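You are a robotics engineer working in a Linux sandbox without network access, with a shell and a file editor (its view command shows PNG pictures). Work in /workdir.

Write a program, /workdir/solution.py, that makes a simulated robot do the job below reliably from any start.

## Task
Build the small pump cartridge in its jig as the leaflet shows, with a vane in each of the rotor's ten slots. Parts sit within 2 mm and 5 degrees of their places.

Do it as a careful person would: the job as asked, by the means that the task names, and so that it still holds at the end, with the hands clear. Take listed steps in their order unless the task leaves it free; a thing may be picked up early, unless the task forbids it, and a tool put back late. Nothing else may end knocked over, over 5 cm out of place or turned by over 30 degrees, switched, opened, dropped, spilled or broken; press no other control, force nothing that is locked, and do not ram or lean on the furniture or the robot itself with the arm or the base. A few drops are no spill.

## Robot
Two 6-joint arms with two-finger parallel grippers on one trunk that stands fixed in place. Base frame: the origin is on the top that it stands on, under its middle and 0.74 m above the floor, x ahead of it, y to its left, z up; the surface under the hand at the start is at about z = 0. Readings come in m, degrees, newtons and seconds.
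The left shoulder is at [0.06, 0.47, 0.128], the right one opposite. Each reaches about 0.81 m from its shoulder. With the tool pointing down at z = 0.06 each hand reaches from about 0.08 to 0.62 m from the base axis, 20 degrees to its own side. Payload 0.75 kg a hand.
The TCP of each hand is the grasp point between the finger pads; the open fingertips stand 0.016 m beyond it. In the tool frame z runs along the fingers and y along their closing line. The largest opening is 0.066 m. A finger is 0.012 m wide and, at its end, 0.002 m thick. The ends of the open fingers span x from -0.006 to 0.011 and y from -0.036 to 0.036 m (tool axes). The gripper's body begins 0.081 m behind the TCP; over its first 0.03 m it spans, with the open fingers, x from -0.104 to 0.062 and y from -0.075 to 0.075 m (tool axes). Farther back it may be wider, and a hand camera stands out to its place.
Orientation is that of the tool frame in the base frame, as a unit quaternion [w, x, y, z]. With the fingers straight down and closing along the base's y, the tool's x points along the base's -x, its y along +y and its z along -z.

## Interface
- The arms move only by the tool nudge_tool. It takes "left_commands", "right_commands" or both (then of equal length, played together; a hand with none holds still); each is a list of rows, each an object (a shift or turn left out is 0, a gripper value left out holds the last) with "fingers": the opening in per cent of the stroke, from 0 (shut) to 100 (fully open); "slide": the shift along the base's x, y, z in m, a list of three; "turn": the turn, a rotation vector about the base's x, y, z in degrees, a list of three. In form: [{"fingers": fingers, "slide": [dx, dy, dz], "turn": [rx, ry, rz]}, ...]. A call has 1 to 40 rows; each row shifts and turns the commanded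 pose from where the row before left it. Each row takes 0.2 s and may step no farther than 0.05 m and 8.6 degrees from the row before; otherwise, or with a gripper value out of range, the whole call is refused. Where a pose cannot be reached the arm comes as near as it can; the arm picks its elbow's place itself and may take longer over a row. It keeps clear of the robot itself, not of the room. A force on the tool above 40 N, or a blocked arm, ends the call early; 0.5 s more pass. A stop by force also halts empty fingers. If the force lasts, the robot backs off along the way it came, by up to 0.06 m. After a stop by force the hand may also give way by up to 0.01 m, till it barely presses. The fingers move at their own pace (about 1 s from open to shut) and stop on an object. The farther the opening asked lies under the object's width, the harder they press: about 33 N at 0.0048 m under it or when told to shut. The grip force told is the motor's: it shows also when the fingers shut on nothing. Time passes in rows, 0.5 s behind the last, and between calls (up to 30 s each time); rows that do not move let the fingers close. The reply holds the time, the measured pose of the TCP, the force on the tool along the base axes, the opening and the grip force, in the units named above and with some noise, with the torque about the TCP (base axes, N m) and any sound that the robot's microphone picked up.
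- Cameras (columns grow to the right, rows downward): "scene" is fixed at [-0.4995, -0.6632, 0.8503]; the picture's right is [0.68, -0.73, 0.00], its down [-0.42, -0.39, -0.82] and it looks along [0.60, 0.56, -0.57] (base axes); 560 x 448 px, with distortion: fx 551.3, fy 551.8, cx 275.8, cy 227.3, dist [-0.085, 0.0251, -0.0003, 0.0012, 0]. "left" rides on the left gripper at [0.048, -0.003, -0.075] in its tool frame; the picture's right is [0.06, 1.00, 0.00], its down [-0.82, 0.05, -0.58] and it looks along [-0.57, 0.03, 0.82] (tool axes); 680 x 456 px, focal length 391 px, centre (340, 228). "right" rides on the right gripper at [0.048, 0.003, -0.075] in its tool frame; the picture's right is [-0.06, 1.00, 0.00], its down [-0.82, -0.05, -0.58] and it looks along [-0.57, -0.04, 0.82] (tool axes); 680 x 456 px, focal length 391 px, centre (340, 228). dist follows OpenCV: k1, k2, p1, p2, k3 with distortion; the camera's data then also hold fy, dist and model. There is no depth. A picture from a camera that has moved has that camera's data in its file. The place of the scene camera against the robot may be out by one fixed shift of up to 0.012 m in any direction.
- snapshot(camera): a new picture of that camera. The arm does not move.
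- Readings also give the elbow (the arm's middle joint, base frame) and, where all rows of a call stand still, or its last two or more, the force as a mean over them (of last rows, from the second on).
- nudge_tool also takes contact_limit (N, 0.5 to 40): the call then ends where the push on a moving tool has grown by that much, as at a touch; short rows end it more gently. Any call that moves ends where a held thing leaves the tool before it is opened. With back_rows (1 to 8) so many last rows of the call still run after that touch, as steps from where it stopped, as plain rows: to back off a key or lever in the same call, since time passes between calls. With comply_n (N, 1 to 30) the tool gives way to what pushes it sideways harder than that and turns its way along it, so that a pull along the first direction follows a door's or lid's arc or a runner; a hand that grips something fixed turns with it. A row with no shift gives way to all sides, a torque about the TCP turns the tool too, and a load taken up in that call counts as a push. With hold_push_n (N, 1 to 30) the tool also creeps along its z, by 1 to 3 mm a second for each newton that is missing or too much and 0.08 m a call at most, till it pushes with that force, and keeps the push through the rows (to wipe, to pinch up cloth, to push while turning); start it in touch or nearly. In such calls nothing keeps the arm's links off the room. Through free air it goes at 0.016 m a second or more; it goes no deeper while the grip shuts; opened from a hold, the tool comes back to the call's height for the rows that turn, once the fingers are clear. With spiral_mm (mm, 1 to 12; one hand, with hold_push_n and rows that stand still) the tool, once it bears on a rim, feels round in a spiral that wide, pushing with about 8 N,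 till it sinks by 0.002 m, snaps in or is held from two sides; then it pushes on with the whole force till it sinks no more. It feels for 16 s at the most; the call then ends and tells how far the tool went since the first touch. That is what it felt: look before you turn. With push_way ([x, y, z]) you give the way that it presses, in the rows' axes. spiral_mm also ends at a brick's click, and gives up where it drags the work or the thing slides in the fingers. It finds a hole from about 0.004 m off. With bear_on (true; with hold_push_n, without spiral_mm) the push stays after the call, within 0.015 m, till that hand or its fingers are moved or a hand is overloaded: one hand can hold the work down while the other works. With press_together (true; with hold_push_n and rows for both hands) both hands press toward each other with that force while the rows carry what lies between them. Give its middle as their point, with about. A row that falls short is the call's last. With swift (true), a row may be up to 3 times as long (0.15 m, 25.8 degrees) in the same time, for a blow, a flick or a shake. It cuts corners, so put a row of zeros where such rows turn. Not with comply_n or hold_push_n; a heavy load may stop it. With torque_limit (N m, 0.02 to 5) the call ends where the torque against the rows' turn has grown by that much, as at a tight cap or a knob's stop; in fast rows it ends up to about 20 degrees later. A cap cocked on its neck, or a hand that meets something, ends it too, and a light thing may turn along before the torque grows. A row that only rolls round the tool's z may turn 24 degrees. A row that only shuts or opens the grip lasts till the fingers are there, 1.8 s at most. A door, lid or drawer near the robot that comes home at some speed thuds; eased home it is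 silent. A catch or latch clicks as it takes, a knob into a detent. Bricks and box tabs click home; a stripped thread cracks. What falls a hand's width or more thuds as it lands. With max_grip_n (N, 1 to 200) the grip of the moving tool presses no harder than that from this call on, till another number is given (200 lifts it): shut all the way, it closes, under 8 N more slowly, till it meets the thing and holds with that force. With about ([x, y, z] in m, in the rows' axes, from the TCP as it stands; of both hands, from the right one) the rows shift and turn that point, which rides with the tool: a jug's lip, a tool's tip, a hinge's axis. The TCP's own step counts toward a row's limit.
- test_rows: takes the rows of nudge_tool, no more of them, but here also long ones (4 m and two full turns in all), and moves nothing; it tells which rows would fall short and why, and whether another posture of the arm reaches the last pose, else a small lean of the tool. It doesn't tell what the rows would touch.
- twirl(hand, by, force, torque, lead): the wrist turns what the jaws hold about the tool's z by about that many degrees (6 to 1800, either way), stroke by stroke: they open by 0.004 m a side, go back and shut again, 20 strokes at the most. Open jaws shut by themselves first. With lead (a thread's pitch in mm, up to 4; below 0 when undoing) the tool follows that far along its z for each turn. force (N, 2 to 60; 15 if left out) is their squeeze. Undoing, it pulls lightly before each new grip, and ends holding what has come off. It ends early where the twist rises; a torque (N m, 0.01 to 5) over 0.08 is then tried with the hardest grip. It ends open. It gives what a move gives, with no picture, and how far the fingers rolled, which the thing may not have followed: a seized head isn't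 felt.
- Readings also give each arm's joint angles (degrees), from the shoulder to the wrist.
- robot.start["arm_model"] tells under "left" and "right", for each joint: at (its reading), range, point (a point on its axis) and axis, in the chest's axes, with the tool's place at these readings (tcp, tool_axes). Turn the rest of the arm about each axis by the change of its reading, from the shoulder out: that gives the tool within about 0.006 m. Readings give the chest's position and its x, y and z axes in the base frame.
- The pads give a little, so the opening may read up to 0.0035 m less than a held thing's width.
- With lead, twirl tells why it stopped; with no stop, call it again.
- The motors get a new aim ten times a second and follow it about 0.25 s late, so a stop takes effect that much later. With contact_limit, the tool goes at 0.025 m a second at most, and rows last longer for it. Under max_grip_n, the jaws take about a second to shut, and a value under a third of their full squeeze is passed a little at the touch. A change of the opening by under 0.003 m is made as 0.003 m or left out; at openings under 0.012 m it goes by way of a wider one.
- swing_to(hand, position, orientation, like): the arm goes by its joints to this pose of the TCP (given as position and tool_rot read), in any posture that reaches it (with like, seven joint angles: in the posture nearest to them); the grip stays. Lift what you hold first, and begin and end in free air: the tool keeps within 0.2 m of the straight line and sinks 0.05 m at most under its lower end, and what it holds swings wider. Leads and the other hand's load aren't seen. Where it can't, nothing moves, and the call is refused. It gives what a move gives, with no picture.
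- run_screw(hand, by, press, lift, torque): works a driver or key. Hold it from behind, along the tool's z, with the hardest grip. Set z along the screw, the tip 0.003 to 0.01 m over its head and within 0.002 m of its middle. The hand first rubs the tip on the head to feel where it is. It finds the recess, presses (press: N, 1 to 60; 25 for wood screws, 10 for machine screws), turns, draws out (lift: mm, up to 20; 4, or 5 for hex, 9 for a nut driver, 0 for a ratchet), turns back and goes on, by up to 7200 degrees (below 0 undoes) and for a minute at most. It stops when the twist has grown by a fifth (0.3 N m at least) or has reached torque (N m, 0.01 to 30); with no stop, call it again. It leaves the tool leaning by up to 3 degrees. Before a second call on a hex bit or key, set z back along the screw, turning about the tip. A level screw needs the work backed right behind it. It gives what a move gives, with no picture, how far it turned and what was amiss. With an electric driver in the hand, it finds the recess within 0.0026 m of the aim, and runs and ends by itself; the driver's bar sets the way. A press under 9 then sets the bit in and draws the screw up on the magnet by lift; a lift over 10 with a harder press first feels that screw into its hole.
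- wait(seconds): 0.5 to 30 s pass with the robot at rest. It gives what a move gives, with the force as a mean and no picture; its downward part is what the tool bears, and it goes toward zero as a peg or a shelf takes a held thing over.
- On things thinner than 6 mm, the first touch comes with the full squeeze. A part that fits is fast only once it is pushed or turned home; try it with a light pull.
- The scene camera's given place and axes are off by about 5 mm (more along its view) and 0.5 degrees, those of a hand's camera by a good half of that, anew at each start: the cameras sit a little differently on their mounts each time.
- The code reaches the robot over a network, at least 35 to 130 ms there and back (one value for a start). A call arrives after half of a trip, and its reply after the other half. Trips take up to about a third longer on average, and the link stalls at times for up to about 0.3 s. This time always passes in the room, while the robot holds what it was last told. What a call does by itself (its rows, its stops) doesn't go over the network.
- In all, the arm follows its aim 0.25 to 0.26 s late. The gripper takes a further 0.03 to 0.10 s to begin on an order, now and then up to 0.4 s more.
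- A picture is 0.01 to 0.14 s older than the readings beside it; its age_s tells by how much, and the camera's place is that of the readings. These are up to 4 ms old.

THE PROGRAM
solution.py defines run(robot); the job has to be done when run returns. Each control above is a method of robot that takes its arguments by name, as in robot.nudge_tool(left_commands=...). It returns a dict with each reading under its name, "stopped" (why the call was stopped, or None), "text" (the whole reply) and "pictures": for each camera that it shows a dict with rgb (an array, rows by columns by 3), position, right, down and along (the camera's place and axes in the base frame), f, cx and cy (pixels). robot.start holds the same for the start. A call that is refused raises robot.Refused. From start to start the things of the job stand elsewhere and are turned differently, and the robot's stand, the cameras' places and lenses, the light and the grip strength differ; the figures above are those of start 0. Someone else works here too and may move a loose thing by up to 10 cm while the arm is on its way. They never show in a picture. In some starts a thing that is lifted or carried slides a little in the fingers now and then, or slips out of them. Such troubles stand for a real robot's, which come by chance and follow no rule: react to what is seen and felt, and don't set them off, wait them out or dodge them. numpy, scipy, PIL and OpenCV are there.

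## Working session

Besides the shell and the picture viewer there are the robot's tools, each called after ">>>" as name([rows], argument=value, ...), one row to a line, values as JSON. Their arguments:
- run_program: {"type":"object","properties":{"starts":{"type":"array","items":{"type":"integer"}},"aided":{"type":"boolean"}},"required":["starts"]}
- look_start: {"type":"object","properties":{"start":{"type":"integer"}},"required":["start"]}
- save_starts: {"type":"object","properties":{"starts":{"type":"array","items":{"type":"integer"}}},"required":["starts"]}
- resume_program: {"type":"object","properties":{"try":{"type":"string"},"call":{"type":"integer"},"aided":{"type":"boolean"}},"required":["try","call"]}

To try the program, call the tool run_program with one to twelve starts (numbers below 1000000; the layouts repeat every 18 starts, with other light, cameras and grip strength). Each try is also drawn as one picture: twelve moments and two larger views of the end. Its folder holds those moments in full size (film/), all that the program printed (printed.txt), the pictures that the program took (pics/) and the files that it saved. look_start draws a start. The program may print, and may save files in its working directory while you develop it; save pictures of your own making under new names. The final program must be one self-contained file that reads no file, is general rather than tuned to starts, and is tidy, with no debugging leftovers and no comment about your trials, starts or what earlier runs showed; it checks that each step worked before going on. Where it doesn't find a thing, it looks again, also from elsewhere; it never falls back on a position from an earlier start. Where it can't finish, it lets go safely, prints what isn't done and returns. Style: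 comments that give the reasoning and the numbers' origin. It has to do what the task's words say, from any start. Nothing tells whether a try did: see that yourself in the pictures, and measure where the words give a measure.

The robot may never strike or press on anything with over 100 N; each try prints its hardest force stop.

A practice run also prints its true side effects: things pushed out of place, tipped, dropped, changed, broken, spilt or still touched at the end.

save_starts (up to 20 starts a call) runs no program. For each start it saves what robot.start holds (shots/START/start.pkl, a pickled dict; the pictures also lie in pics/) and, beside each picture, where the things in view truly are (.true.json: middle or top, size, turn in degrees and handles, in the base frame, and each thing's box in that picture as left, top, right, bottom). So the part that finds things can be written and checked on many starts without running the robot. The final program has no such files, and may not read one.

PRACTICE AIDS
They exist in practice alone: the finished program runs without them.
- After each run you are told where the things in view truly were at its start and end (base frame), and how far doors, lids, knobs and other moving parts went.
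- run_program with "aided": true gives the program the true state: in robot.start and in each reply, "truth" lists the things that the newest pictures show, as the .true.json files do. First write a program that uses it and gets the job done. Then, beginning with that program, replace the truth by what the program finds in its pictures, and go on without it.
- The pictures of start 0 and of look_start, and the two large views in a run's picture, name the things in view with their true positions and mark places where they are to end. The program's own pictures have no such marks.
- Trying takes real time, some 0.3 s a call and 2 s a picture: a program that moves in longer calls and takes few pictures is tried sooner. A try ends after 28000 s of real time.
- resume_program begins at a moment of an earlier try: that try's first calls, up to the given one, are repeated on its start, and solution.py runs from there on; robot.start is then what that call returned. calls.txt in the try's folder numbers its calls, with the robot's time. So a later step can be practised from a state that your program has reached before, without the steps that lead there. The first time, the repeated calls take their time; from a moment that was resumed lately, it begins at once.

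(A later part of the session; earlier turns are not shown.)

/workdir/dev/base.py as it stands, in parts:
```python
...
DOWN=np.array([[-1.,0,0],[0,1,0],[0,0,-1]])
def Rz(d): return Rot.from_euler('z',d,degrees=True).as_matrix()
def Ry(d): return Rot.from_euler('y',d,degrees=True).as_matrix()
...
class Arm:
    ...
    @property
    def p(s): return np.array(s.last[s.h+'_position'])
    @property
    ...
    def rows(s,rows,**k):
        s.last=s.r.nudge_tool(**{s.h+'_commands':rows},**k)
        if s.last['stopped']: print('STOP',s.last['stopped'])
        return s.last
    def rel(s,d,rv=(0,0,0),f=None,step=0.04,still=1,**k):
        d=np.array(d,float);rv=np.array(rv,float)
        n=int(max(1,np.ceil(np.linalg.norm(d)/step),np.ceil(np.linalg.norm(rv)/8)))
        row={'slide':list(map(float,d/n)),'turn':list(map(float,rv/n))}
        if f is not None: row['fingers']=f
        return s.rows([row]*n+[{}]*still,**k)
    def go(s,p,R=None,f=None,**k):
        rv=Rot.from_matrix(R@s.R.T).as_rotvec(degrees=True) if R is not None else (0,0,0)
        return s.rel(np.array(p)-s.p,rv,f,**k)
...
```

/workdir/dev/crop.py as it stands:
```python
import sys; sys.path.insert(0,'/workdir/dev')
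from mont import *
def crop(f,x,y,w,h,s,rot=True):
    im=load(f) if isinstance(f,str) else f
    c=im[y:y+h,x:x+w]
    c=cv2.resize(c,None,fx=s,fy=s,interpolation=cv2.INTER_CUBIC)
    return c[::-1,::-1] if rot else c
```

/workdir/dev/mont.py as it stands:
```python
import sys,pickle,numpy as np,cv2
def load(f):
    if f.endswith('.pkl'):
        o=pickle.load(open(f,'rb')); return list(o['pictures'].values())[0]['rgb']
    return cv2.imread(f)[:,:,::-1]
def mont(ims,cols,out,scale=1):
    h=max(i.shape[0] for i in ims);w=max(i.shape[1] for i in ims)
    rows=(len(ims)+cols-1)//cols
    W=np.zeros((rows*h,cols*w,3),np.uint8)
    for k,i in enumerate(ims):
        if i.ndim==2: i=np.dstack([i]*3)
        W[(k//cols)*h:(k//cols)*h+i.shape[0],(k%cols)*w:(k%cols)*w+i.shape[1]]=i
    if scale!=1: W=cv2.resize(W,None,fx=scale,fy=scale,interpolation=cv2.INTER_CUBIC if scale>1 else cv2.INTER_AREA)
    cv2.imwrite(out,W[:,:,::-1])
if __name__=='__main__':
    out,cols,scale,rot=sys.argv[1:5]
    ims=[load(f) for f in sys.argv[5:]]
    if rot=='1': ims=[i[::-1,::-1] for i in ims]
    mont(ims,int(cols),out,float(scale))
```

View /workdir/pics/m1.png

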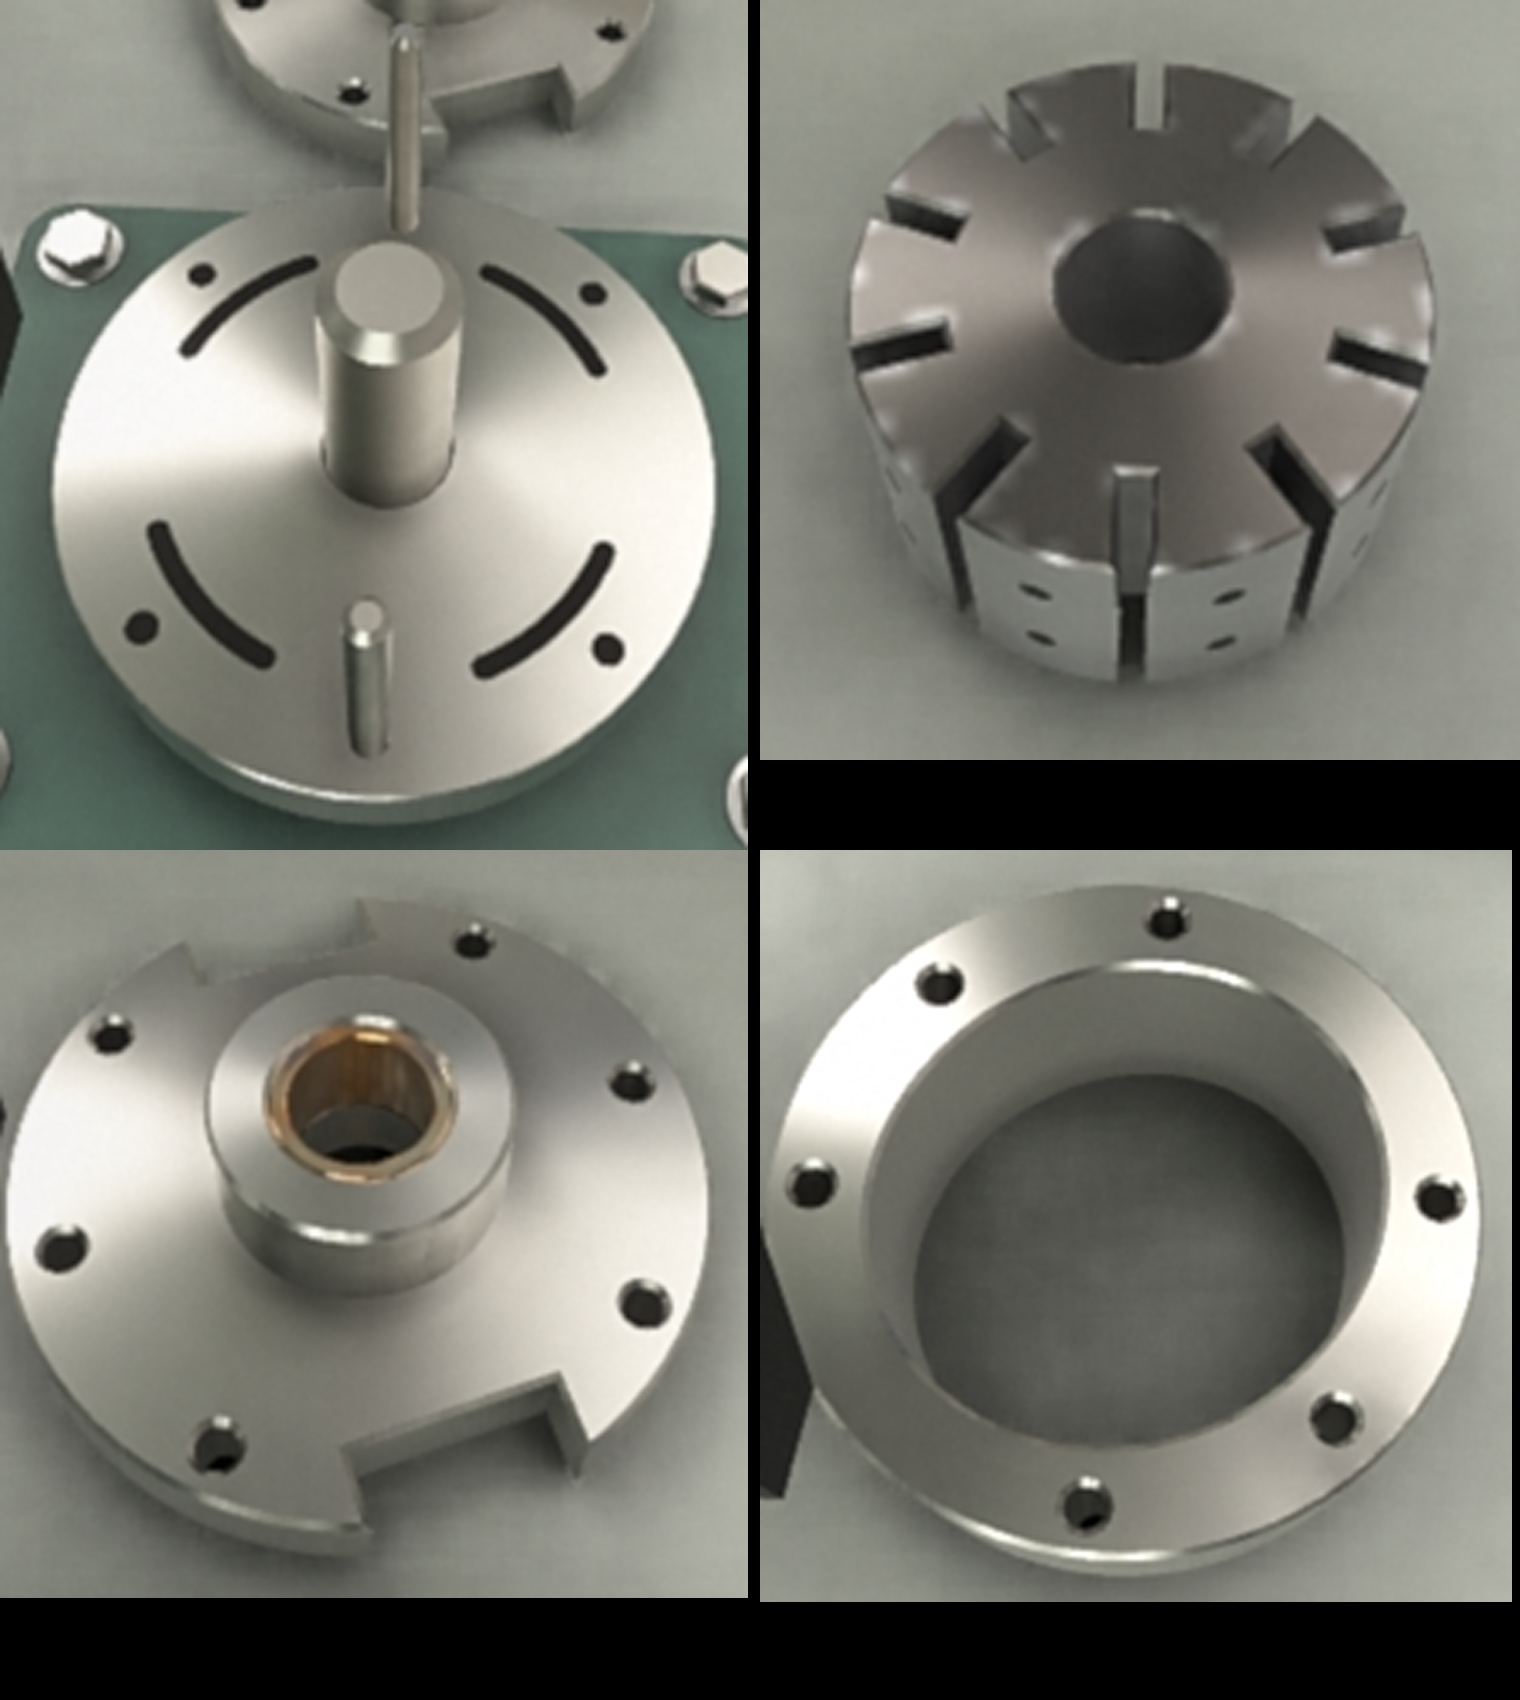

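```bash
cd /workdir; cat >> dev/base.py <<'EOF'
    def snap2(s,tag,cam=None):
        o=s.r.snapshot(camera=cam or s.h)
        o['read']={k:v for k,v in s.last.items() if k not in('pictures','text')}
        o['model']=s.r.start['arm_model']
        pickle.dump(o,open(f'{tag}.pkl','wb'))
        return o
    def view(s,tgt,yaw,tilt,dist,f=None):
        R=Rz(yaw)@Ry(tilt)@DOWN
        cam=np.array(tgt)-dist*(R@np.array([-0.45,0,0.893]))
        p=cam-R@np.array([0.048,0,-0.075])
        s.go(p,R,f=f,still=3)
EOF
cat > dev/e3.py <<'EOF'
def run(robot):
    L=Arm(robot,'left');Rr=Arm(robot,'right')
    T={t['name']:t for t in robot.start['truth']}
    Rr.go([0.25,-0.35,0.3],DOWN)
    L.go([0.25,0.2,0.25],DOWN)
    J=T['outlet plate']['centre'][:2]+[0.03]
    k=0
    for yaw,tilt,d in [(0,0,0.25),(0,0,0.18),(0,25,0.18),(-45,10,0.18),(-90,0,0.18),(-90,-15,0.19),(-135,0,0.18),(-90,0,0.18),(-45,10,0.18),(0,0,0.18),(45,0,0.18),(90,10,0.18),(45,0,0.3),(0,20,0.35)]:
        L.view(J,yaw,tilt,d);L.snap2(f'plate{k}');k+=1
    for n,z,d in (('slotted rotor',0.034,0.135),('small cam ring',0.034,0.15),('inlet cover',0.014,0.155)):
        c=T[n]['centre'][:2]+[z]
        for k,(yaw,tilt) in enumerate([(0,25),(0,0),(-40,10),(-80,-10)]):
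            if k==0: L.view(c,yaw,tilt,0.25)
            L.view(c,yaw,tilt,d);L.snap2(f'{n.split()[-1]}{k}')
        L.rel([0,0,0.1])
    L.go([0.3,0.45,0.2],DOWN)
    for f in (100,70,40,20,10,0):
        L.rows([{'fingers':f}]+[{}]*5);L.snap2(f'finger{f}')
    c=T['vane block']['centre'][:2]+[0.02]
    for k,(yaw,tilt,d) in enumerate([(19,0,0.2),(19,25,0.16),(50,10,0.16),(109,10,0.18)]):
        Rr.view(c,yaw,tilt,d);Rr.snap2(f'block{k}')
EOF
cat dev/base.py dev/e3.py > solution.py
```

```text
(no output)
```

>>> run_program(starts=[0,17], aided=true)

```text
start 0: the program ran to its end; ended at 92 s after 81 calls; force stops 0; side effects: none; picture: runs/004_start0/film.png
truly, at the start (base frame, m): slotted rotor middle [0.333, 0.179, 0.017], turned 109.0 degrees; small cam ring middle [0.122, 0.123, 0.017], turned 135.0 degrees; inlet cover middle [0.39, 0.047, 0.014], turned 22.0 degrees; small vane middle [0.156, -0.067, 0.021], turned 19.0 degrees; small vane middle [0.166, -0.096, 0.021], turned 19.0 degrees; small vane middle [0.175, -0.124, 0.021], turned 19.0 degrees; small vane middle [0.185, -0.152, 0.021], turned 19.0 degrees; small vane middle [0.195, -0.181, 0.021], turned 19.0 degrees; small vane middle [0.192, -0.055, 0.021], turned 19.0 degrees; small vane middle [0.201, -0.083, 0.021], turned 19.0 degrees; small vane middle [0.211, -0.112, 0.021], turned 19.0 degrees; small vane middle [0.221, -0.14, 0.021], turned 19.0 degrees; small vane middle [0.231, -0.168, 0.021], turned 19.0 degrees; outlet plate middle [0.27, 0.05, 0.041], turned -90.0 degrees; leaflet middle [0.573, 0.087, 0.133], turned -91.0 degrees; vane block middle [0.193, -0.118, 0.008], turned -71.0 degrees
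truly, at the end (base frame, m): slotted rotor middle [0.333, 0.179, 0.017], turned 109.0 degrees; small cam ring middle [0.122, 0.123, 0.017], turned 135.0 degrees; inlet cover middle [0.39, 0.047, 0.014], turned 22.0 degrees; small vane middle [0.156, -0.067, 0.021], turned 19.0 degrees; small vane middle [0.166, -0.096, 0.021], turned 19.0 degrees; small vane middle [0.175, -0.124, 0.021], turned 19.0 degrees; small vane middle [0.185, -0.152, 0.021], turned 19.0 degrees; small vane middle [0.195, -0.181, 0.021], turned 19.0 degrees; small vane middle [0.192, -0.055, 0.021], turned 19.0 degrees; small vane middle [0.201, -0.083, 0.021], turned 19.0 degrees; small vane middle [0.211, -0.112, 0.021], turned 19.0 degrees; small vane middle [0.221, -0.14, 0.021], turned 19.0 degrees; small vane middle [0.231, -0.168, 0.021], turned 19.0 degrees; vane block middle [0.193, -0.118, 0.008], turned -71.0 degrees; outlet plate middle [0.27, 0.05, 0.041], turned -90.0 degrees; lid middle [0.62, 0.61, 0.153], turned -80.0 degrees

start 17: the program ran to its end; ended at 97 s after 81 calls; force stops 0; side effects: none; picture: runs/004_start17/film.png
truly, at the start (base frame, m): slotted rotor middle [0.197, 0.288, 0.017], turned 168.0 degrees; small cam ring middle [0.127, 0.077, 0.017], turned 71.0 degrees; inlet cover middle [0.368, 0.197, 0.014], turned -119.0 degrees; small vane middle [0.174, -0.081, 0.021], turned 12.0 degrees; small vane middle [0.181, -0.11, 0.021], turned 12.0 degrees; small vane middle [0.187, -0.139, 0.021], turned 12.0 degrees; small vane middle [0.193, -0.169, 0.021], turned 12.0 degrees; small vane middle [0.199, -0.198, 0.021], turned 12.0 degrees; small vane middle [0.212, -0.073, 0.021], turned 12.0 degrees; small vane middle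 [0.218, -0.102, 0.021], turned 12.0 degrees; small vane middle [0.224, -0.132, 0.021], turned 12.0 degrees; small vane middle [0.23, -0.161, 0.021], turned 12.0 degrees; small vane middle [0.236, -0.19, 0.021], turned 12.0 degrees; outlet plate middle [0.27, 0.05, 0.041], turned -90.0 degrees; vane block middle [0.205, -0.136, 0.008], turned -78.0 degrees; leaflet middle [0.551, -0.022, 0.133], turned -87.0 degrees
truly, at the end (base frame, m): slotted rotor middle [0.197, 0.288, 0.017], turned 168.0 degrees; small cam ring middle [0.127, 0.077, 0.017], turned 71.0 degrees; inlet cover middle [0.368, 0.197, 0.014], turned -119.0 degrees; small vane middle [0.174, -0.081, 0.021], turned 12.0 degrees; small vane middle [0.181, -0.11, 0.021], turned 12.0 degrees; small vane middle [0.187, -0.139, 0.021], turned 12.0 degrees; small vane middle [0.193, -0.169, 0.021], turned 12.0 degrees; small vane middle [0.199, -0.198, 0.021], turned 12.0 degrees; small vane middle [0.212, -0.073, 0.021], turned 12.0 degrees; small vane middle [0.218, -0.102, 0.021], turned 12.0 degrees; small vane middle [0.224, -0.132, 0.021], turned 12.0 degrees; small vane middle [0.23, -0.161, 0.021], turned 12.0 degrees; small vane middle [0.236, -0.19, 0.021], turned 12.0 degrees; vane block middle [0.205, -0.136, 0.008], turned -78.0 degrees; outlet plate middle [0.27, 0.05, 0.041], turned -90.0 degrees; leaflet middle [0.553, -0.022, 0.133], turned -88.0 degrees
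```

```bash
cd /workdir; cat > dev/geo.py <<'EOF'
import sys; sys.path.insert(0,'/workdir/dev')
import numpy as np, cv2, pickle
from scipy.spatial.transform import Rotation as Rot
from scipy.optimize import least_squares
from scipy import ndimage as ndi
from mont import mont
def T4(R,p):
    T=np.eye(4);T[:3,:3]=R;T[:3,3]=p;return T
def loadpic(f):
    o=pickle.load(open(f,'rb'));c=list(o['pictures'].values())[0]
    R=np.array([c['right'],c['down'],c['along']]).T
    u,_,v=np.linalg.svd(R)
    return dict(rgb=c['rgb'],T=T4(u@v,c['position']),f=c['f'],cx=c['cx'],cy=c['cy'],o=o,name=f)
def proj(pic,M,P,f=None,c=None):
    Q=P@M[:3,:3].T+M[:3,3]
    f=f or pic['f'];c=c if c is not None else (pic['cx']-0.5,pic['cy']-0.5)
    return Q[:,:2]/Q[:,2:]*f+c
def step(M,x): return M@T4(Rot.from_rotvec(x[:3]).as_matrix(),x[3:6])
def circ(c,r,z,n,a0=0,a1=360,r2=None):
    a=np.radians(a0+(a1-a0)*(np.arange(n)+.5)/n);r2=r2 or r
    return np.c_[c[0]+r*np.cos(a),c[1]+r2*np.sin(a),np.full(n,z)],np.c_[-r*np.sin(a),r2*np.cos(a),0*a]/r
def line(a,b,n):
    a=np.array(a,float);b=np.array(b,float);t=(np.arange(n)+.5)/n
    return a+t[:,None]*(b-a),np.tile((b-a)/np.linalg.norm(b-a),(n,1))
def pol(r,a): return np.array([r*np.cos(np.radians(a)),r*np.sin(np.radians(a))])
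def sil(c,r,z0,z1,eye,n):
    d=eye[:2]-c;a=np.degrees(np.arctan2(d[1],d[0]));b=np.degrees(np.arccos(min(1,r/np.linalg.norm(d))))
    return [line([*(c+pol(r,a+s*b)),z0],[*(c+pol(r,a+s*b)),z1],n) for s in(1,-1)]
def cat(L): return np.vstack([l[0] for l in L]),np.vstack([l[1] for l in L])
def draw(pic,uv,s=3,box=None,col=(255,0,0)):
    if box is None:
        lo=np.maximum(uv.min(0)-8,0).astype(int);hi=np.minimum(uv.max(0)+8,[679,455]).astype(int)
    else: lo,hi=np.array(box[:2]),np.array(box[2:])
    im=cv2.resize(pic['rgb'][lo[1]:hi[1],lo[0]:hi[0]],None,fx=s,fy=s,interpolation=cv2.INTER_CUBIC).copy()
    for u in uv: cv2.circle(im,tuple(np.round(((u-lo+.5)*s-.5)*16).astype(int)),14,col,-1,cv2.LINE_AA,4)
    return im
def edges(pic,uv,nn,R,sg=None):
    g=pic.setdefault('g',cv2.GaussianBlur(pic['rgb'].astype(np.float32),(0,0),0.7))
    s=np.arange(-R-1,R+1.01,.5)
    X=(uv[:,None]+s[None,:,None]*nn[:,None]).astype(np.float32)
    v=cv2.remap(g,X[...,0],X[...,1],cv2.INTER_CUBIC,borderMode=cv2.BORDER_REPLICATE)
    d=np.linalg.norm(v[:,2:]-v[:,:-2],axis=2);s=s[1:-1]
    pk=(d[:,1:-1]>=d[:,:-2])&(d[:,1:-1]>=d[:,2:])
    sc=np.sqrt(d[:,1:-1])*pk*np.exp(-.5*(s[1:-1]/(R*.8))**2);k=sc.argmax(1)+1;i=np.arange(len(k))
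    a,b,c=d[i,k-1],d[i,k],d[i,k+1]
    return s[k]+.5*np.clip(.5*(a-c)/np.minimum(a-2*b+c,-1e-6),-.5,.5),b*(sc.max(1)>0)
def visible(P,eye,solid):
    d=eye-P;d/=np.linalg.norm(d,axis=1)[:,None]
    t=np.r_[1.5,2.5,4,np.arange(6,90,2.)]
    return ~solid((P[:,None]+t[None,:,None]*d[:,None])).any(1)
def fingermask(pic):
    if 'fm' not in pic:
        g=cv2.GaussianBlur(pic['rgb'],(0,0),1.5).max(2)
        m=cv2.morphologyEx((g<62).astype(np.uint8),cv2.MORPH_OPEN,np.ones((9,9)))
        l,n=ndi.label(m);keep=set(l[-1,:])|set(l[150:,0])|set(l[150:,-1]);keep.discard(0)
        pic['fm']=cv2.dilate(np.isin(l,list(keep)).astype(np.uint8),np.ones((13,13)))>0
    return pic['fm']
def bundle(pics,Ms,model,g,free,Rs=(6,4,3,2,2),intr=False,I=None):
    """Ms: model(mm)->camera(mm)"""
    I=np.zeros(3) if I is None else I
    for R in Rs:
        obs=[]
        for pic,M in zip(pics,Ms):
            eye=np.linalg.inv(M)[:3,3];P,Tn,solid=model(g,eye)
            pr=lambda P:proj(pic,M,P,pic['f']+I[0],(pic['cx']-.5+I[1],pic['cy']-.5+I[2]))
            uv=pr(P);t=pr(P+.1*Tn)-uv;t/=np.linalg.norm(t,axis=1)[:,None];nn=np.c_[-t[:,1],t[:,0]]
            ok=visible(P,eye,solid)&(uv>4).all(1)&(uv<[675,451]).all(1)
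            ij=np.clip(uv,0,[679,455]).astype(int);ok&=~fingermask(pic)[ij[:,1],ij[:,0]]
            o,m=edges(pic,uv,nn,R);ok&=m>6
            obs.append((ok,(uv+o[:,None]*nn)[ok],nn[ok],np.minimum(m[ok]/25,1)**.5,eye));pic['uv']=uv[ok]
        n=len(pics)
        def res(x):
            g2=dict(g);g2.update({k:g[k]+v for k,v in zip(free,x[6*n:])});J=I+(x[-3:] if intr else 0);out=[]
            for i,(pic,M,(ok,q,nn,w,eye)) in enumerate(zip(pics,Ms,obs)):
                P=model(g2,eye)[0][ok]
                out.append(((proj(pic,step(M,x[6*i:6*i+6]),P,pic['f']+J[0],(pic['cx']-.5+J[1],pic['cy']-.5+J[2]))-q)*nn).sum(1)*w)
            return np.concatenate(out+[x[6*n:]*0.05])
        r=least_squares(res,np.zeros(6*n+len(free)+3*intr),loss='cauchy',f_scale=R/5,x_scale='jac',max_nfev=8,diff_step=None)
        Ms=[step(M,r.x[6*i:6*i+6]) for i,M in enumerate(Ms)]
        g=dict(g);g.update({k:g[k]+v for k,v in zip(free,r.x[6*n:])})
        if intr: I=I+r.x[-3:]
    return Ms,g,np.median(np.abs(r.fun)),I
def Mread(pic,xyz,yaw):
    T=pic['T'].copy();T[:3,3]*=1000
    return np.linalg.inv(T)@T4(Rot.from_euler('z',yaw,degrees=True).as_matrix(),np.array(xyz)*1000)
def coarse(pic,M,model,g,rng=45,scales=(.94,.97,1,1.03,1.06),rolls=(-6,-3,0,3,6)):
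    G=cv2.GaussianBlur(pic['rgb'].astype(np.float32),(0,0),1.5)
    gx=cv2.Sobel(G,-1,1,0)/8;gy=cv2.Sobel(G,-1,0,1)/8
    a,b,c=(gx*gx).sum(2),(gx*gy).sum(2),(gy*gy).sum(2);n=a+c+30;k=~fingermask(pic)
    C=np.pad((a-c)/n*k,200);S=np.pad(2*b/n*k,200);best=(-1,)
    for s in scales:
      for ro in rolls:
        M2=step(M,np.r_[0,0,np.radians(ro),0,0,0]);M2[:3,3]*=s
        eye=np.linalg.inv(M2)[:3,3];P,Tn,solid=model(g,eye);ok=visible(P,eye,solid);P,Tn=P[ok][::2],Tn[ok][::2]
        uv=proj(pic,M2,P);t=proj(pic,M2,P+.1*Tn)-uv;an=2*np.arctan2(t[:,0],-t[:,1]);acc=0
        for (u,v),q in zip(np.round(np.clip(uv,-100,[780,556])).astype(int)+200,an):
            acc=acc+np.cos(q)*C[v-rng:v+rng+1,u-rng:u+rng+1]+np.sin(q)*S[v-rng:v+rng+1,u-rng:u+rng+1]
        acc/=len(uv);j=np.unravel_index(acc.argmax(),acc.shape)
        if acc[j]>best[0]:
            M3=M2.copy();z=(M2@[0,0,25,1])[2];M3[:2,3]+=np.array([j[1]-rng,j[0]-rng])*z/pic['f'];best=(acc[j],M3)
    return best[1]
def inz(P,a,b): return (P[...,2]>a)&(P[...,2]<b)
def rad(P,c=(0,0)): return np.hypot(P[...,0]-c[0],P[...,1]-c[1])
GP=dict(zp=26,R=46,rk=32.5,wk=1.4,ak=19,rh=41,wh=1.9,ah=45,akc=45,rs=8,zs=70,rs2=6,rp=39.5,wp=2.4,zpin=75,wp2=1.5,bx=60,by=60,zb=14)
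def plate(g,eye):
    z=g['zp'];L=[circ((0,0),g['R'],z,90),circ((0,0),g['rs2'],g['zs'],20)]
    for sx,sy in((1,1),(1,-1),(-1,1),(-1,-1)):
        a=np.degrees(np.arctan2(sy*np.sin(np.radians(g['akc'])),sx*np.cos(np.radians(g['akc']))))
        L+=[circ((0,0),g['rk']+s*g['wk'],z,10,a-g['ak'],a+g['ak']) for s in(1,-1)]
        L+=[circ(pol(g['rk'],a+g['ak']),g['wk'],z,3,a+g['ak']+30,a+g['ak']+150),circ(pol(g['rk'],a-g['ak']),g['wk'],z,3,a-g['ak']-150,a-g['ak']-30)]
        L+=[circ(pol(g['rh'],g['ah'])*[sx,sy],g['wh'],z,10)]
    L+=sil(np.zeros(2),g['rs'],z+3,g['zs']-4,eye,12)
    for s in(1,-1):
        c=np.array([s*g['rp'],0]);L+=sil(c,g['wp'],z+2,g['zpin']-3,eye,12)+[circ(c,g['wp2'],g['zpin'],8)]
        L+=[line([s*g['bx'],-45,g['zb']],[s*g['bx'],45,g['zb']],20),line([-45,s*g['by'],g['zb']],[45,s*g['by'],g['zb']],20)]
    def solid(P): return (rad(P)<g['R'])&inz(P,0,z)|(rad(P)<g['rs']-.5)&inz(P,0,g['zs']-1)|(rad(np.abs(P),(g['rp'],0))<g['wp']-.5)&inz(P,0,g['zpin']-.5)
    return *cat(L),solid
EOF
python3 -c "
import sys; sys.path.insert(0,'dev')
from geo import *
ims=[]
for k in (1,2,4,5):
    p=loadpic(f'runs/004_start0/plate{k}.pkl');M=Mread(p,[.27,.05,0],0)
    M=coarse(p,M,plate,GP)
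    Ms,g,e,_=bundle([p],[M],plate,GP,[]);print(e)
    ims.append(draw(p,p['uv'],2.2))
mont(ims,2,'pics/m1.png')
"
```

```text
0.5258328684293533
0.43086451670395653
0.8106078510671143
0.5346511192532726
```

View /workdir/pics/m1.png

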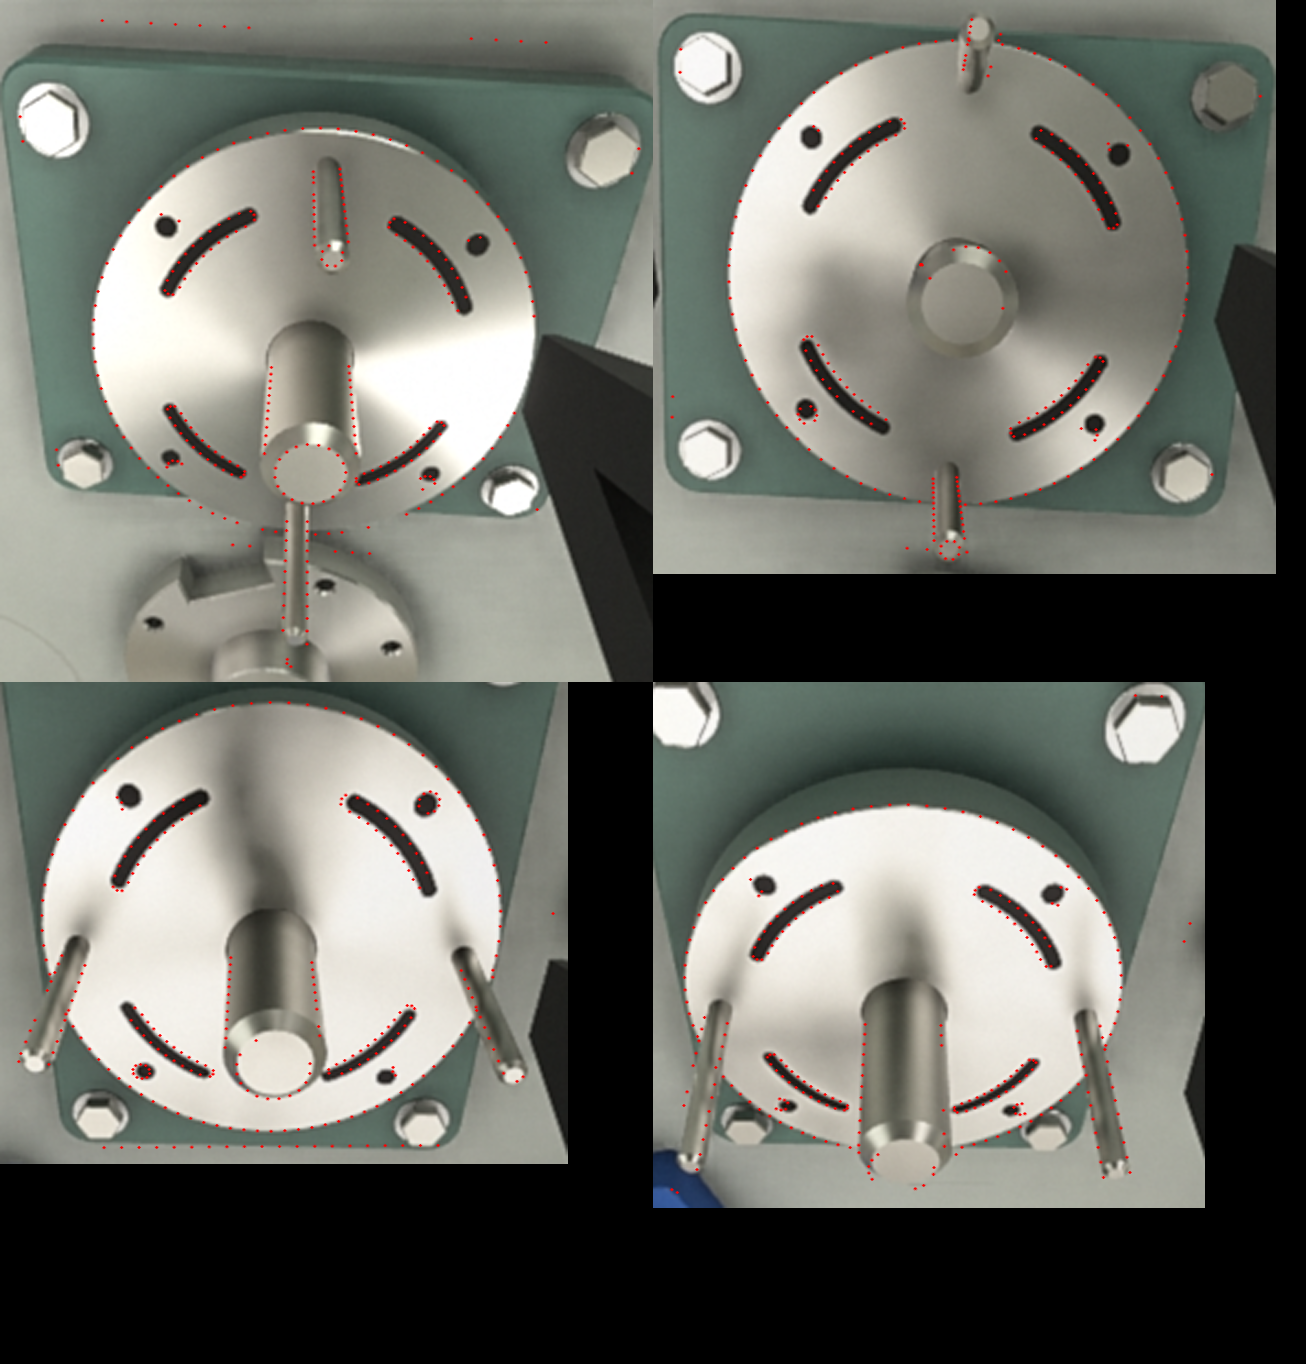

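```bash
cd /workdir; cat > dev/g1.py <<'EOF'
from geo import *
GP.update(rk=33.2,rh=40,rp=39,bx=50,by=62,rs=8.5,zs=68,zpin=74)
pics=[];Ms=[]
for st in(0,17):
  for k in (1,2,3,4,5,6,9,10,11):
    p=loadpic(f'../runs/004_start{st}/plate{k}.pkl');M=Mread(p,[.27,.05,0],0)
    M=coarse(p,M,plate,GP,scales=(.96,1,1.04),rolls=(-4,0,4))
    M,g,e,_=bundle([p],[M],plate,GP,[]);pics.append(p);Ms+=M
free=[k for k in GP if k not in('R','zp')]
Ms,g,e,I=bundle(pics,Ms,plate,GP,free,Rs=(5,4,3,2));print(e,{k:round(v,2) for k,v in g.items()})
Ms,g,e,I=bundle(pics,Ms,plate,g,free,Rs=(3,2,2),intr=True);print(e,I,{k:round(v,2) for k,v in g.items()})
mont([draw(p,p['uv'],1.8) for p in pics[0:18:3]],3,'../pics/m1.png')
pickle.dump((g,[p['name'] for p in pics],Ms),open('plate.pkl','wb'))
for p,M in zip(pics,Ms):
    Tc=np.linalg.inv(M);Tr=p['T']
    print(p['name'][-20:],np.round(Tc[:3,3]+[270,50,0]-Tr[:3,3]*1000,1),np.round(Rot.from_matrix(Tc[:3,:3]@Tr[:3,:3].T).as_rotvec(degrees=True),2))
EOF
cd dev; time python3 g1.py
```

```text
0.12309197807273267 {'zp': 26, 'R': 46, 'rk': np.float64(33.07), 'wk': np.float64(1.52), 'ak': np.float64(19.88), 'rh': np.float64(40.3), 'wh': np.float64(2.09), 'ah': np.float64(47.99), 'akc': np.float64(44.99), 'rs': np.float64(8.7), 'zs': np.float64(67.25), 'rs2': np.float64(6.29), 'rp': np.float64(39.1), 'wp': np.float64(2.43), 'zpin': np.float64(71.11), 'wp2': np.float64(1.04), 'bx': np.float64(52.12), 'by': np.float64(65.16), 'zb': np.float64(7.89)}
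0.12086576618402164 [-1.35876293 -0.19234131  0.50343856] {'zp': 26, 'R': 46, 'rk': np.float64(33.08), 'wk': np.float64(1.52), 'ak': np.float64(19.88), 'rh': np.float64(40.3), 'wh': np.float64(2.09), 'ah': np.float64(47.99), 'akc': np.float64(44.98), 'rs': np.float64(8.7), 'zs': np.float64(67.21), 'rs2': np.float64(6.29), 'rp': np.float64(39.1), 'wp': np.float64(2.43), 'zpin': np.float64(69.18), 'wp2': np.float64(1.51), 'bx': np.float64(52.12), 'by': np.float64(65.15), 'zb': np.float64(7.94)}
04_start0/plate1.pkl [-4.8 -2.7 -5.6] [-2.   -1.96 -1.26]
04_start0/plate2.pkl [-5.8 -2.4 -8.6] [-1.56 -2.31 -0.32]
04_start0/plate3.pkl [-4.6 -2.6 -8. ] [-2.13 -1.93 -0.99]
04_start0/plate4.pkl [-2.9 -3.7 -6.8] [-2.1  -1.63 -1.27]
04_start0/plate5.pkl [-2.9 -4.  -6.3] [-1.71 -2.07 -1.06]
04_start0/plate6.pkl [-3.5 -5.  -5.1] [-1.83 -1.4  -1.26]
04_start0/plate9.pkl [-4.9 -2.6 -5.8] [-2.04 -1.93 -1.26]
4_start0/plate10.pkl [-5.8 -3.  -3.8] [-1.75 -1.74 -1.23]
4_start0/plate11.pkl [-6.7 -3.8 -2.9] [-1.32 -1.89 -1.1 ]
4_start17/plate1.pkl [-0.7 -2.4 -3.1] [-2.36  0.93  0.86]
4_start17/plate2.pkl [ 0.3 -1.5 -3.4] [-2.54  0.53  1.13]
4_start17/plate3.pkl [-1.4 -2.7 -5.3] [-2.6   0.74  0.84]
4_start17/plate4.pkl [-2.5 -2.6 -6. ] [-2.75  0.7   0.93]
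4_start17/plate5.pkl [-2.3 -3.3 -4.8] [-2.65  0.29  1.4 ]
4_start17/plate6.pkl [-2.7 -1.6 -5.9] [-2.82  0.83  0.86]
4_start17/plate9.pkl [-0.7 -2.4 -3.1] [-2.38  0.93  0.89]
_start17/plate10.pkl [-0.  -1.4 -1.6] [-2.3   1.28  0.76]
_start17/plate11.pkl [-0.  -0.3 -1.5] [-2.39  1.06  0.96]
real	2m0.238s
user	2m9.743s
sys	0m0.376s
```

```bash
cd /workdir/dev; cat >> geo.py <<'EOF'
GR=dict(R=31,H=34,rb=9.2,w=2,r0=20.5,ro=30.7,zh1=24,zh2=10,wh=1.3)
def rotor(g,eye):
    H=g['H'];L=[circ((0,0),g['rb'],H,30)]+sil(np.zeros(2),g['R'],2,H-2,eye,10)
    for k in range(10):
        a=36*k;u=pol(1,a);v=pol(1,a+90)
        L+=[circ((0,0),g['ro'],H,7,a+5,a+31),circ((0,0),g['R'],0,5,a+5,a+31),line([*(u*g['r0']-v*1.4),H],[*(u*g['r0']+v*1.4),H],3)]
        for s in(1,-1):
            L+=[line([*(u*(g['r0']+.7)+s*v*g['w']),H],[*(u*30+s*v*g['w']),H],7),line([*(u*30.9+s*v*g['w']),2],[*(u*30.9+s*v*g['w']),H-2],5)]
    def solid(P): return (rad(P)<g['R']-.3)&inz(P,-1,H-.2)
    return *cat(L),solid
GC=dict(R=46,H=34,ro=45.7,a=33,b=35,rh=40.3,ah=48,wh=2.5,rp=39.1,wp=2.7,a0=33,b0=35)
def ring(g,eye):
    H=g['H'];L=[circ((0,0),g['ro'],H,90),circ((0,0),g['R'],0,60),circ((0,0),g['a'],H,80,r2=g['b']),circ((0,0),g['a0'],0,60,r2=g['b0'])]+sil(np.zeros(2),g['R'],2,H-2,eye,8)
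    for sx,sy in((1,1),(1,-1),(-1,1),(-1,-1)): L+=[circ(pol(g['rh'],g['ah'])*[sx,sy],g['wh'],H,12)]
    for s in(1,-1): L+=[circ((s*g['rp'],0),g['wp'],H,12)]
    def solid(P): return (rad(P)<g['R']-.3)&(np.hypot(P[...,0]/g['a'],P[...,1]/g['b'])>1.01)&inz(P,-1,H-.2)
    return *cat(L),solid
GV=dict(R=46,ro=45.7,H=12,Hb=28,rb=16,rb2=15.7,ri=9,rz=11,rh=40.3,ah=48,wh=2.5,rp=39.1,wp=2.7,nw=14,nr=35)
def cover(g,eye):
    H=g['H'];L=[circ((0,0),g['ro'],H,40,a-70,a+70) for a in(0,180)]+[circ((0,0),g['R'],0,30,a-70,a+70) for a in(0,180)]
    L+=[circ((0,0),g['rb2'],g['Hb'],40),circ((0,0),g['rb'],H,30),circ((0,0),g['ri'],g['Hb'],24),circ((0,0),g['rz'],g['Hb'],24)]+sil(np.zeros(2),g['rb'],H+1,g['Hb']-1,eye,6)
    for sx,sy in((1,1),(1,-1),(-1,1),(-1,-1)): L+=[circ(pol(g['rh'],g['ah'])*[sx,sy],g['wh'],H,12),line([sx*g['nw'],sy*(g['nr']+.5),H],[sx*g['nw'],sy*43,H],6)]
    for s in(1,-1): L+=[circ((s*g['rp'],0),g['wp'],H,12),line([-12,s*g['nr'],H],[12,s*g['nr'],H],14)]
    def solid(P): return (rad(P)<g['R']-.3)&inz(P,-1,H-.2)&~((abs(P[...,0])<g['nw'])&(abs(P[...,1])>g['nr']))|(rad(P)<g['rb']-.3)&inz(P,0,g['Hb']-.2)
    return *cat(L),solid
EOF
cat > g2.py <<'EOF'
from geo import *
ims=[]
for nm,model,G,fix,full in(('rotor',rotor,GR,('R','zh1','zh2','wh'),'slotted rotor'),('ring',ring,GC,('R',),'small cam ring'),('cover',cover,GV,('R',),'inlet cover')):
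  pics=[];Ms=[]
  for st in(0,17):
    T={t['name']:t for t in pickle.load(open(f'../shots/{st}/start.pkl','rb')).get('truth',[])} or {t['name']:t for t in __import__('json').load(open(f'../shots/{st}/pics/000_scene.true.json'))['things']}
    t=T[full]
    for k in range(4):
      p=loadpic(f'../runs/004_start{st}/{nm}{k}.pkl');best=None
      E={0:[-2,-1.9,-1.2],17:[-2.5,.8,.9]}[st];p['T'][:3,:3]=Rot.from_rotvec(E,degrees=True).as_matrix()@p['T'][:3,:3]
      for dy in ((0,18) if nm=='rotor' else (0,90)):
        M=Mread(p,t['centre'][:2]+[0],t['yaw']+dy)
        M=coarse(p,M,model,G,scales=(.96,1,1.04),rolls=(-2,0,2))
        M,g,e,_=bundle([p],[M],model,G,[],Rs=(6,4,3));sc=len(p['uv'])/(e+.3)
        if best is None or sc>best[0]: best=(sc,M,dy,e)
      print(nm,st,k,best[2:]);pics.append(p);Ms+=best[1]
  Ms,g,e,I=bundle(pics,Ms,model,G,[k for k in G if k not in fix],Rs=(6,5,4,3,2,2));print(e,{k:round(float(v),2) for k,v in g.items()})
  ims+=[draw(p,p['uv'],2.2) for p in (pics[0],pics[3],pics[5])]
  pickle.dump((g,[p['name'] for p in pics],Ms),open(nm+'.pkl','wb'))
mont(ims,3,'../pics/m1.png',0.9)
EOF
time python3 g2.py
```

```text
rotor 0 0 (0, np.float64(0.459238653583805))
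rotor 0 1 (0, np.float64(0.618436419370733))
rotor 0 2 (0, np.float64(0.689657165119447))
rotor 0 3 (0, np.float64(0.465355388158332))
rotor 17 0 (0, np.float64(0.5453692386436619))
rotor 17 1 (0, np.float64(0.7110227325690016))
rotor 17 2 (0, np.float64(0.7058713867900928))
rotor 17 3 (0, np.float64(0.5608623901239818))
0.3750211730219324 {'R': 31.0, 'H': 33.88, 'rb': 9.53, 'w': 1.73, 'r0': 20.82, 'ro': 30.65, 'zh1': 24.0, 'zh2': 10.0, 'wh': 1.3}
ring 0 0 (90, np.float64(0.45749149654730253))
ring 0 1 (90, np.float64(0.5829102851363668))
ring 0 2 (90, np.float64(0.5760904048856974))
ring 0 3 (90, np.float64(0.5412343876722321))
ring 17 0 (90, np.float64(0.40729456713106965))
ring 17 1 (90, np.float64(0.4447923214691344))
ring 17 2 (90, np.float64(0.39813445757290045))
ring 17 3 (90, np.float64(0.4090515926013739))
0.17343239486013656 {'R': 46.0, 'H': 33.77, 'ro': 45.12, 'a': 32.05, 'b': 34.8, 'rh': 39.61, 'ah': 48.13, 'wh': 2.77, 'rp': 38.44, 'wp': 2.8, 'a0': 31.33, 'b0': 34.12}
cover 0 0 (90, np.float64(0.426466309840445))
cover 0 1 (90, np.float64(0.4069130579665854))
cover 0 2 (90, np.float64(0.4736064904395134))
cover 0 3 (90, np.float64(0.41939496705073653))
cover 17 0 (90, np.float64(0.39940431859179376))
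cover 17 1 (90, np.float64(0.39587505296679715))
cover 17 2 (90, np.float64(0.5327039233561893))
cover 17 3 (90, np.float64(0.4430544466332168))
0.2703468506048885 {'R': 46.0, 'ro': 45.36, 'H': 11.58, 'Hb': 27.24, 'rb': 18.06, 'rb2': 18.25, 'ri': 9.01, 'rz': 10.9, 'rh': 39.71, 'ah': 47.64, 'wh': 2.76, 'rp': 38.48, 'wp': 2.7, 'nw': 13.7, 'nr': 34.41}
real	1m5.977s
user	1m18.875s
sys	0m0.336s
```

View /workdir/pics/m1.png

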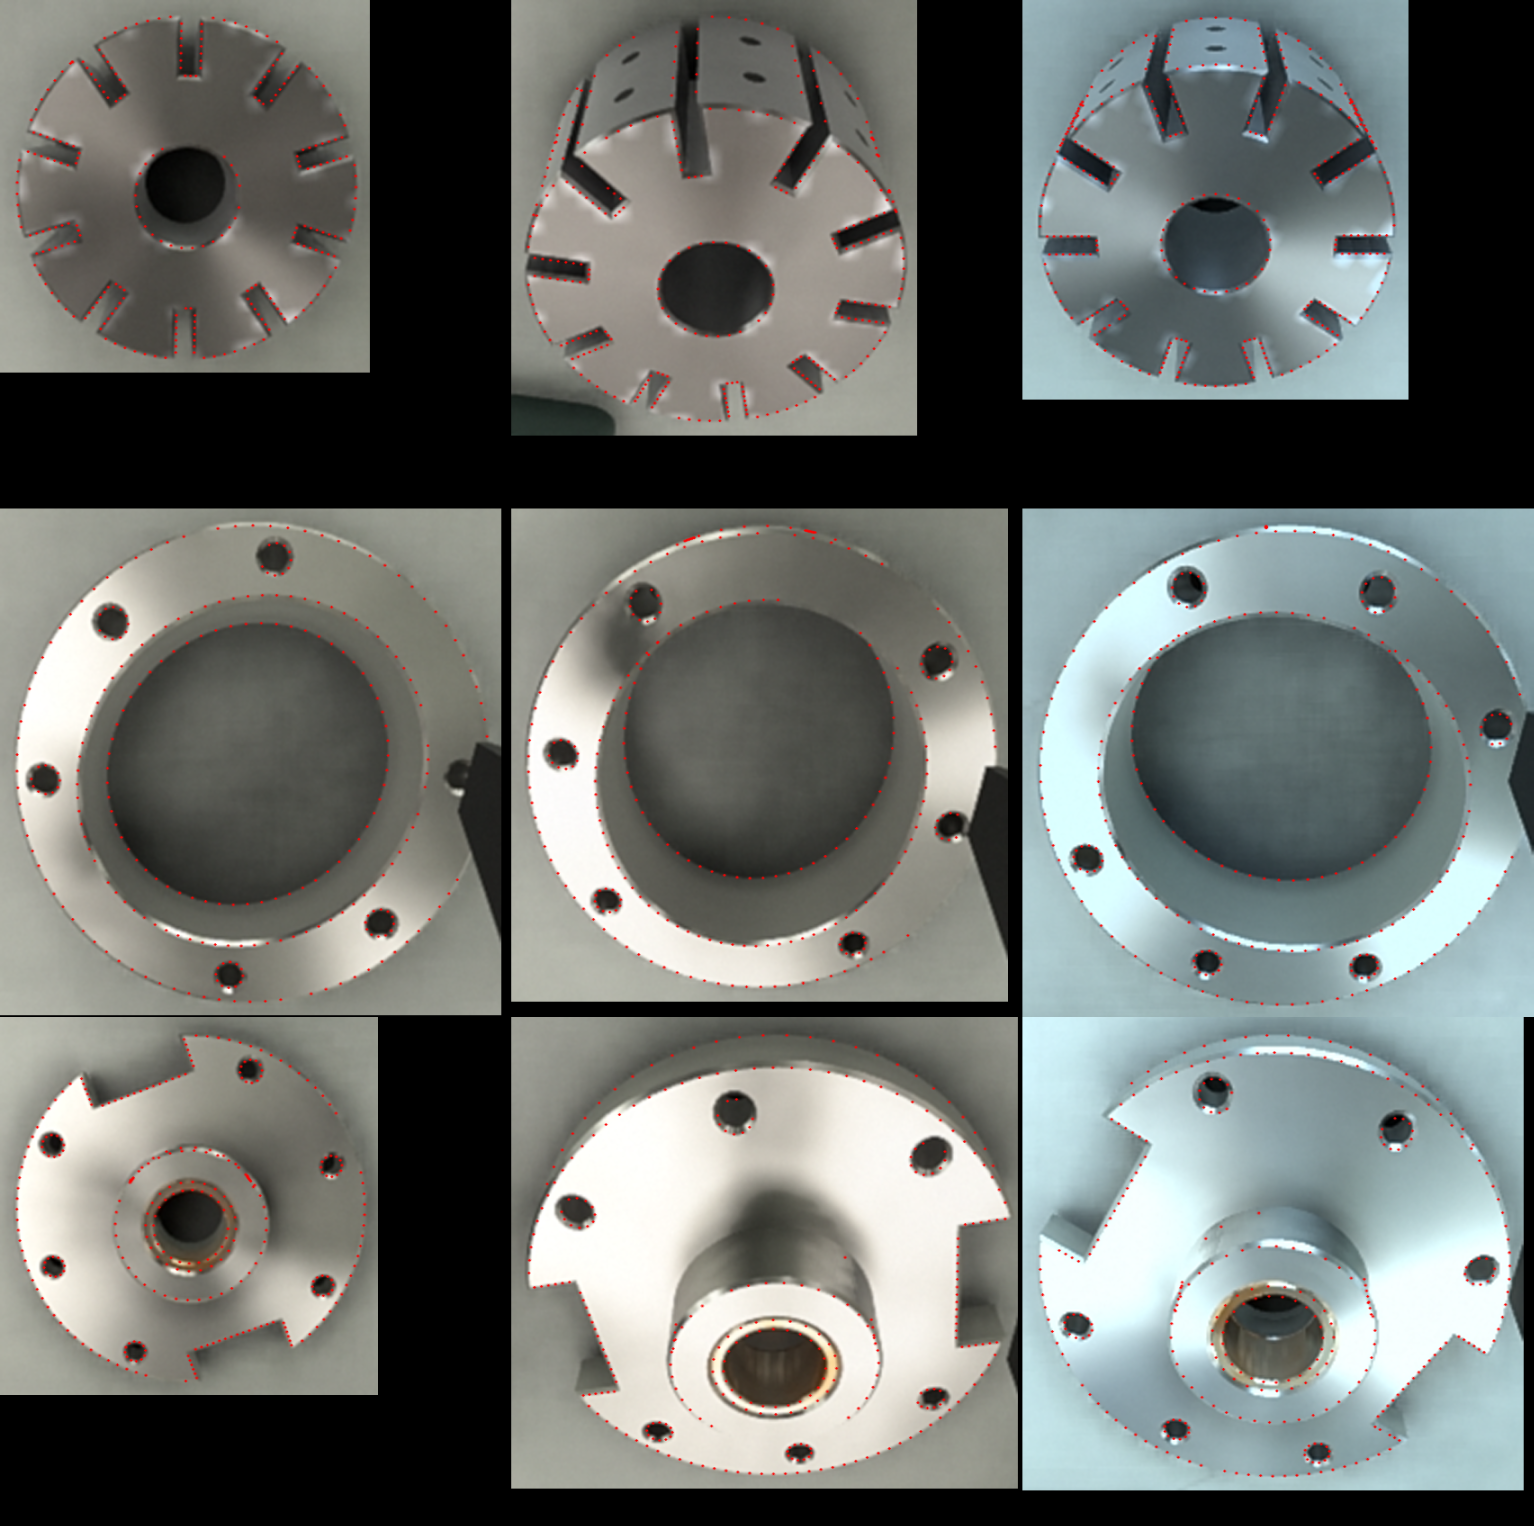

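```bash
cd /workdir/dev; cat > g3.py <<'EOF'
from geo import *
from crop import crop
ims=[]
for f in (100,40,10,0):
    p=loadpic(f'../runs/004_start0/finger{f}.pkl');print(p['o']['read']['left_gripper_width'])
    im=(255*(p['rgb']/255.)**.5).astype(np.uint8).copy()
    w=p['o']['read']['left_gripper_width']*1000
    r=p['o']['read'];q=r['left_tool_rot'];Tt=T4(Rot.from_quat([*q[1:],q[0]]).as_matrix(),np.array(r['left_position']))
    X=np.linalg.inv(Tt)@p['T'];X[:3,3]*=1000
    if f==100: print(np.round(X,4))
    P=np.array([[x,s*w/2,z] for x in(-6,6) for s in(1,-1) for z in (16,0)])
    for u in proj(p,np.linalg.inv(X),P): cv2.circle(im,tuple(np.round(u).astype(int)),2,(255,0,0),-1)
    ims.append(im)
mont(ims,2,'../pics/m1.png',1)
EOF
python3 g3.py
```

```text
0.066
[[ 5.95000e-02 -8.16600e-01 -5.74200e-01  4.77472e+01]
 [ 9.98200e-01  4.91000e-02  3.36000e-02 -2.75430e+00]
 [ 8.00000e-04 -5.75100e-01  8.18100e-01 -7.52433e+01]
 [ 0.00000e+00  0.00000e+00  0.00000e+00  1.00000e+00]]
0.0261
0.006
0.0
```

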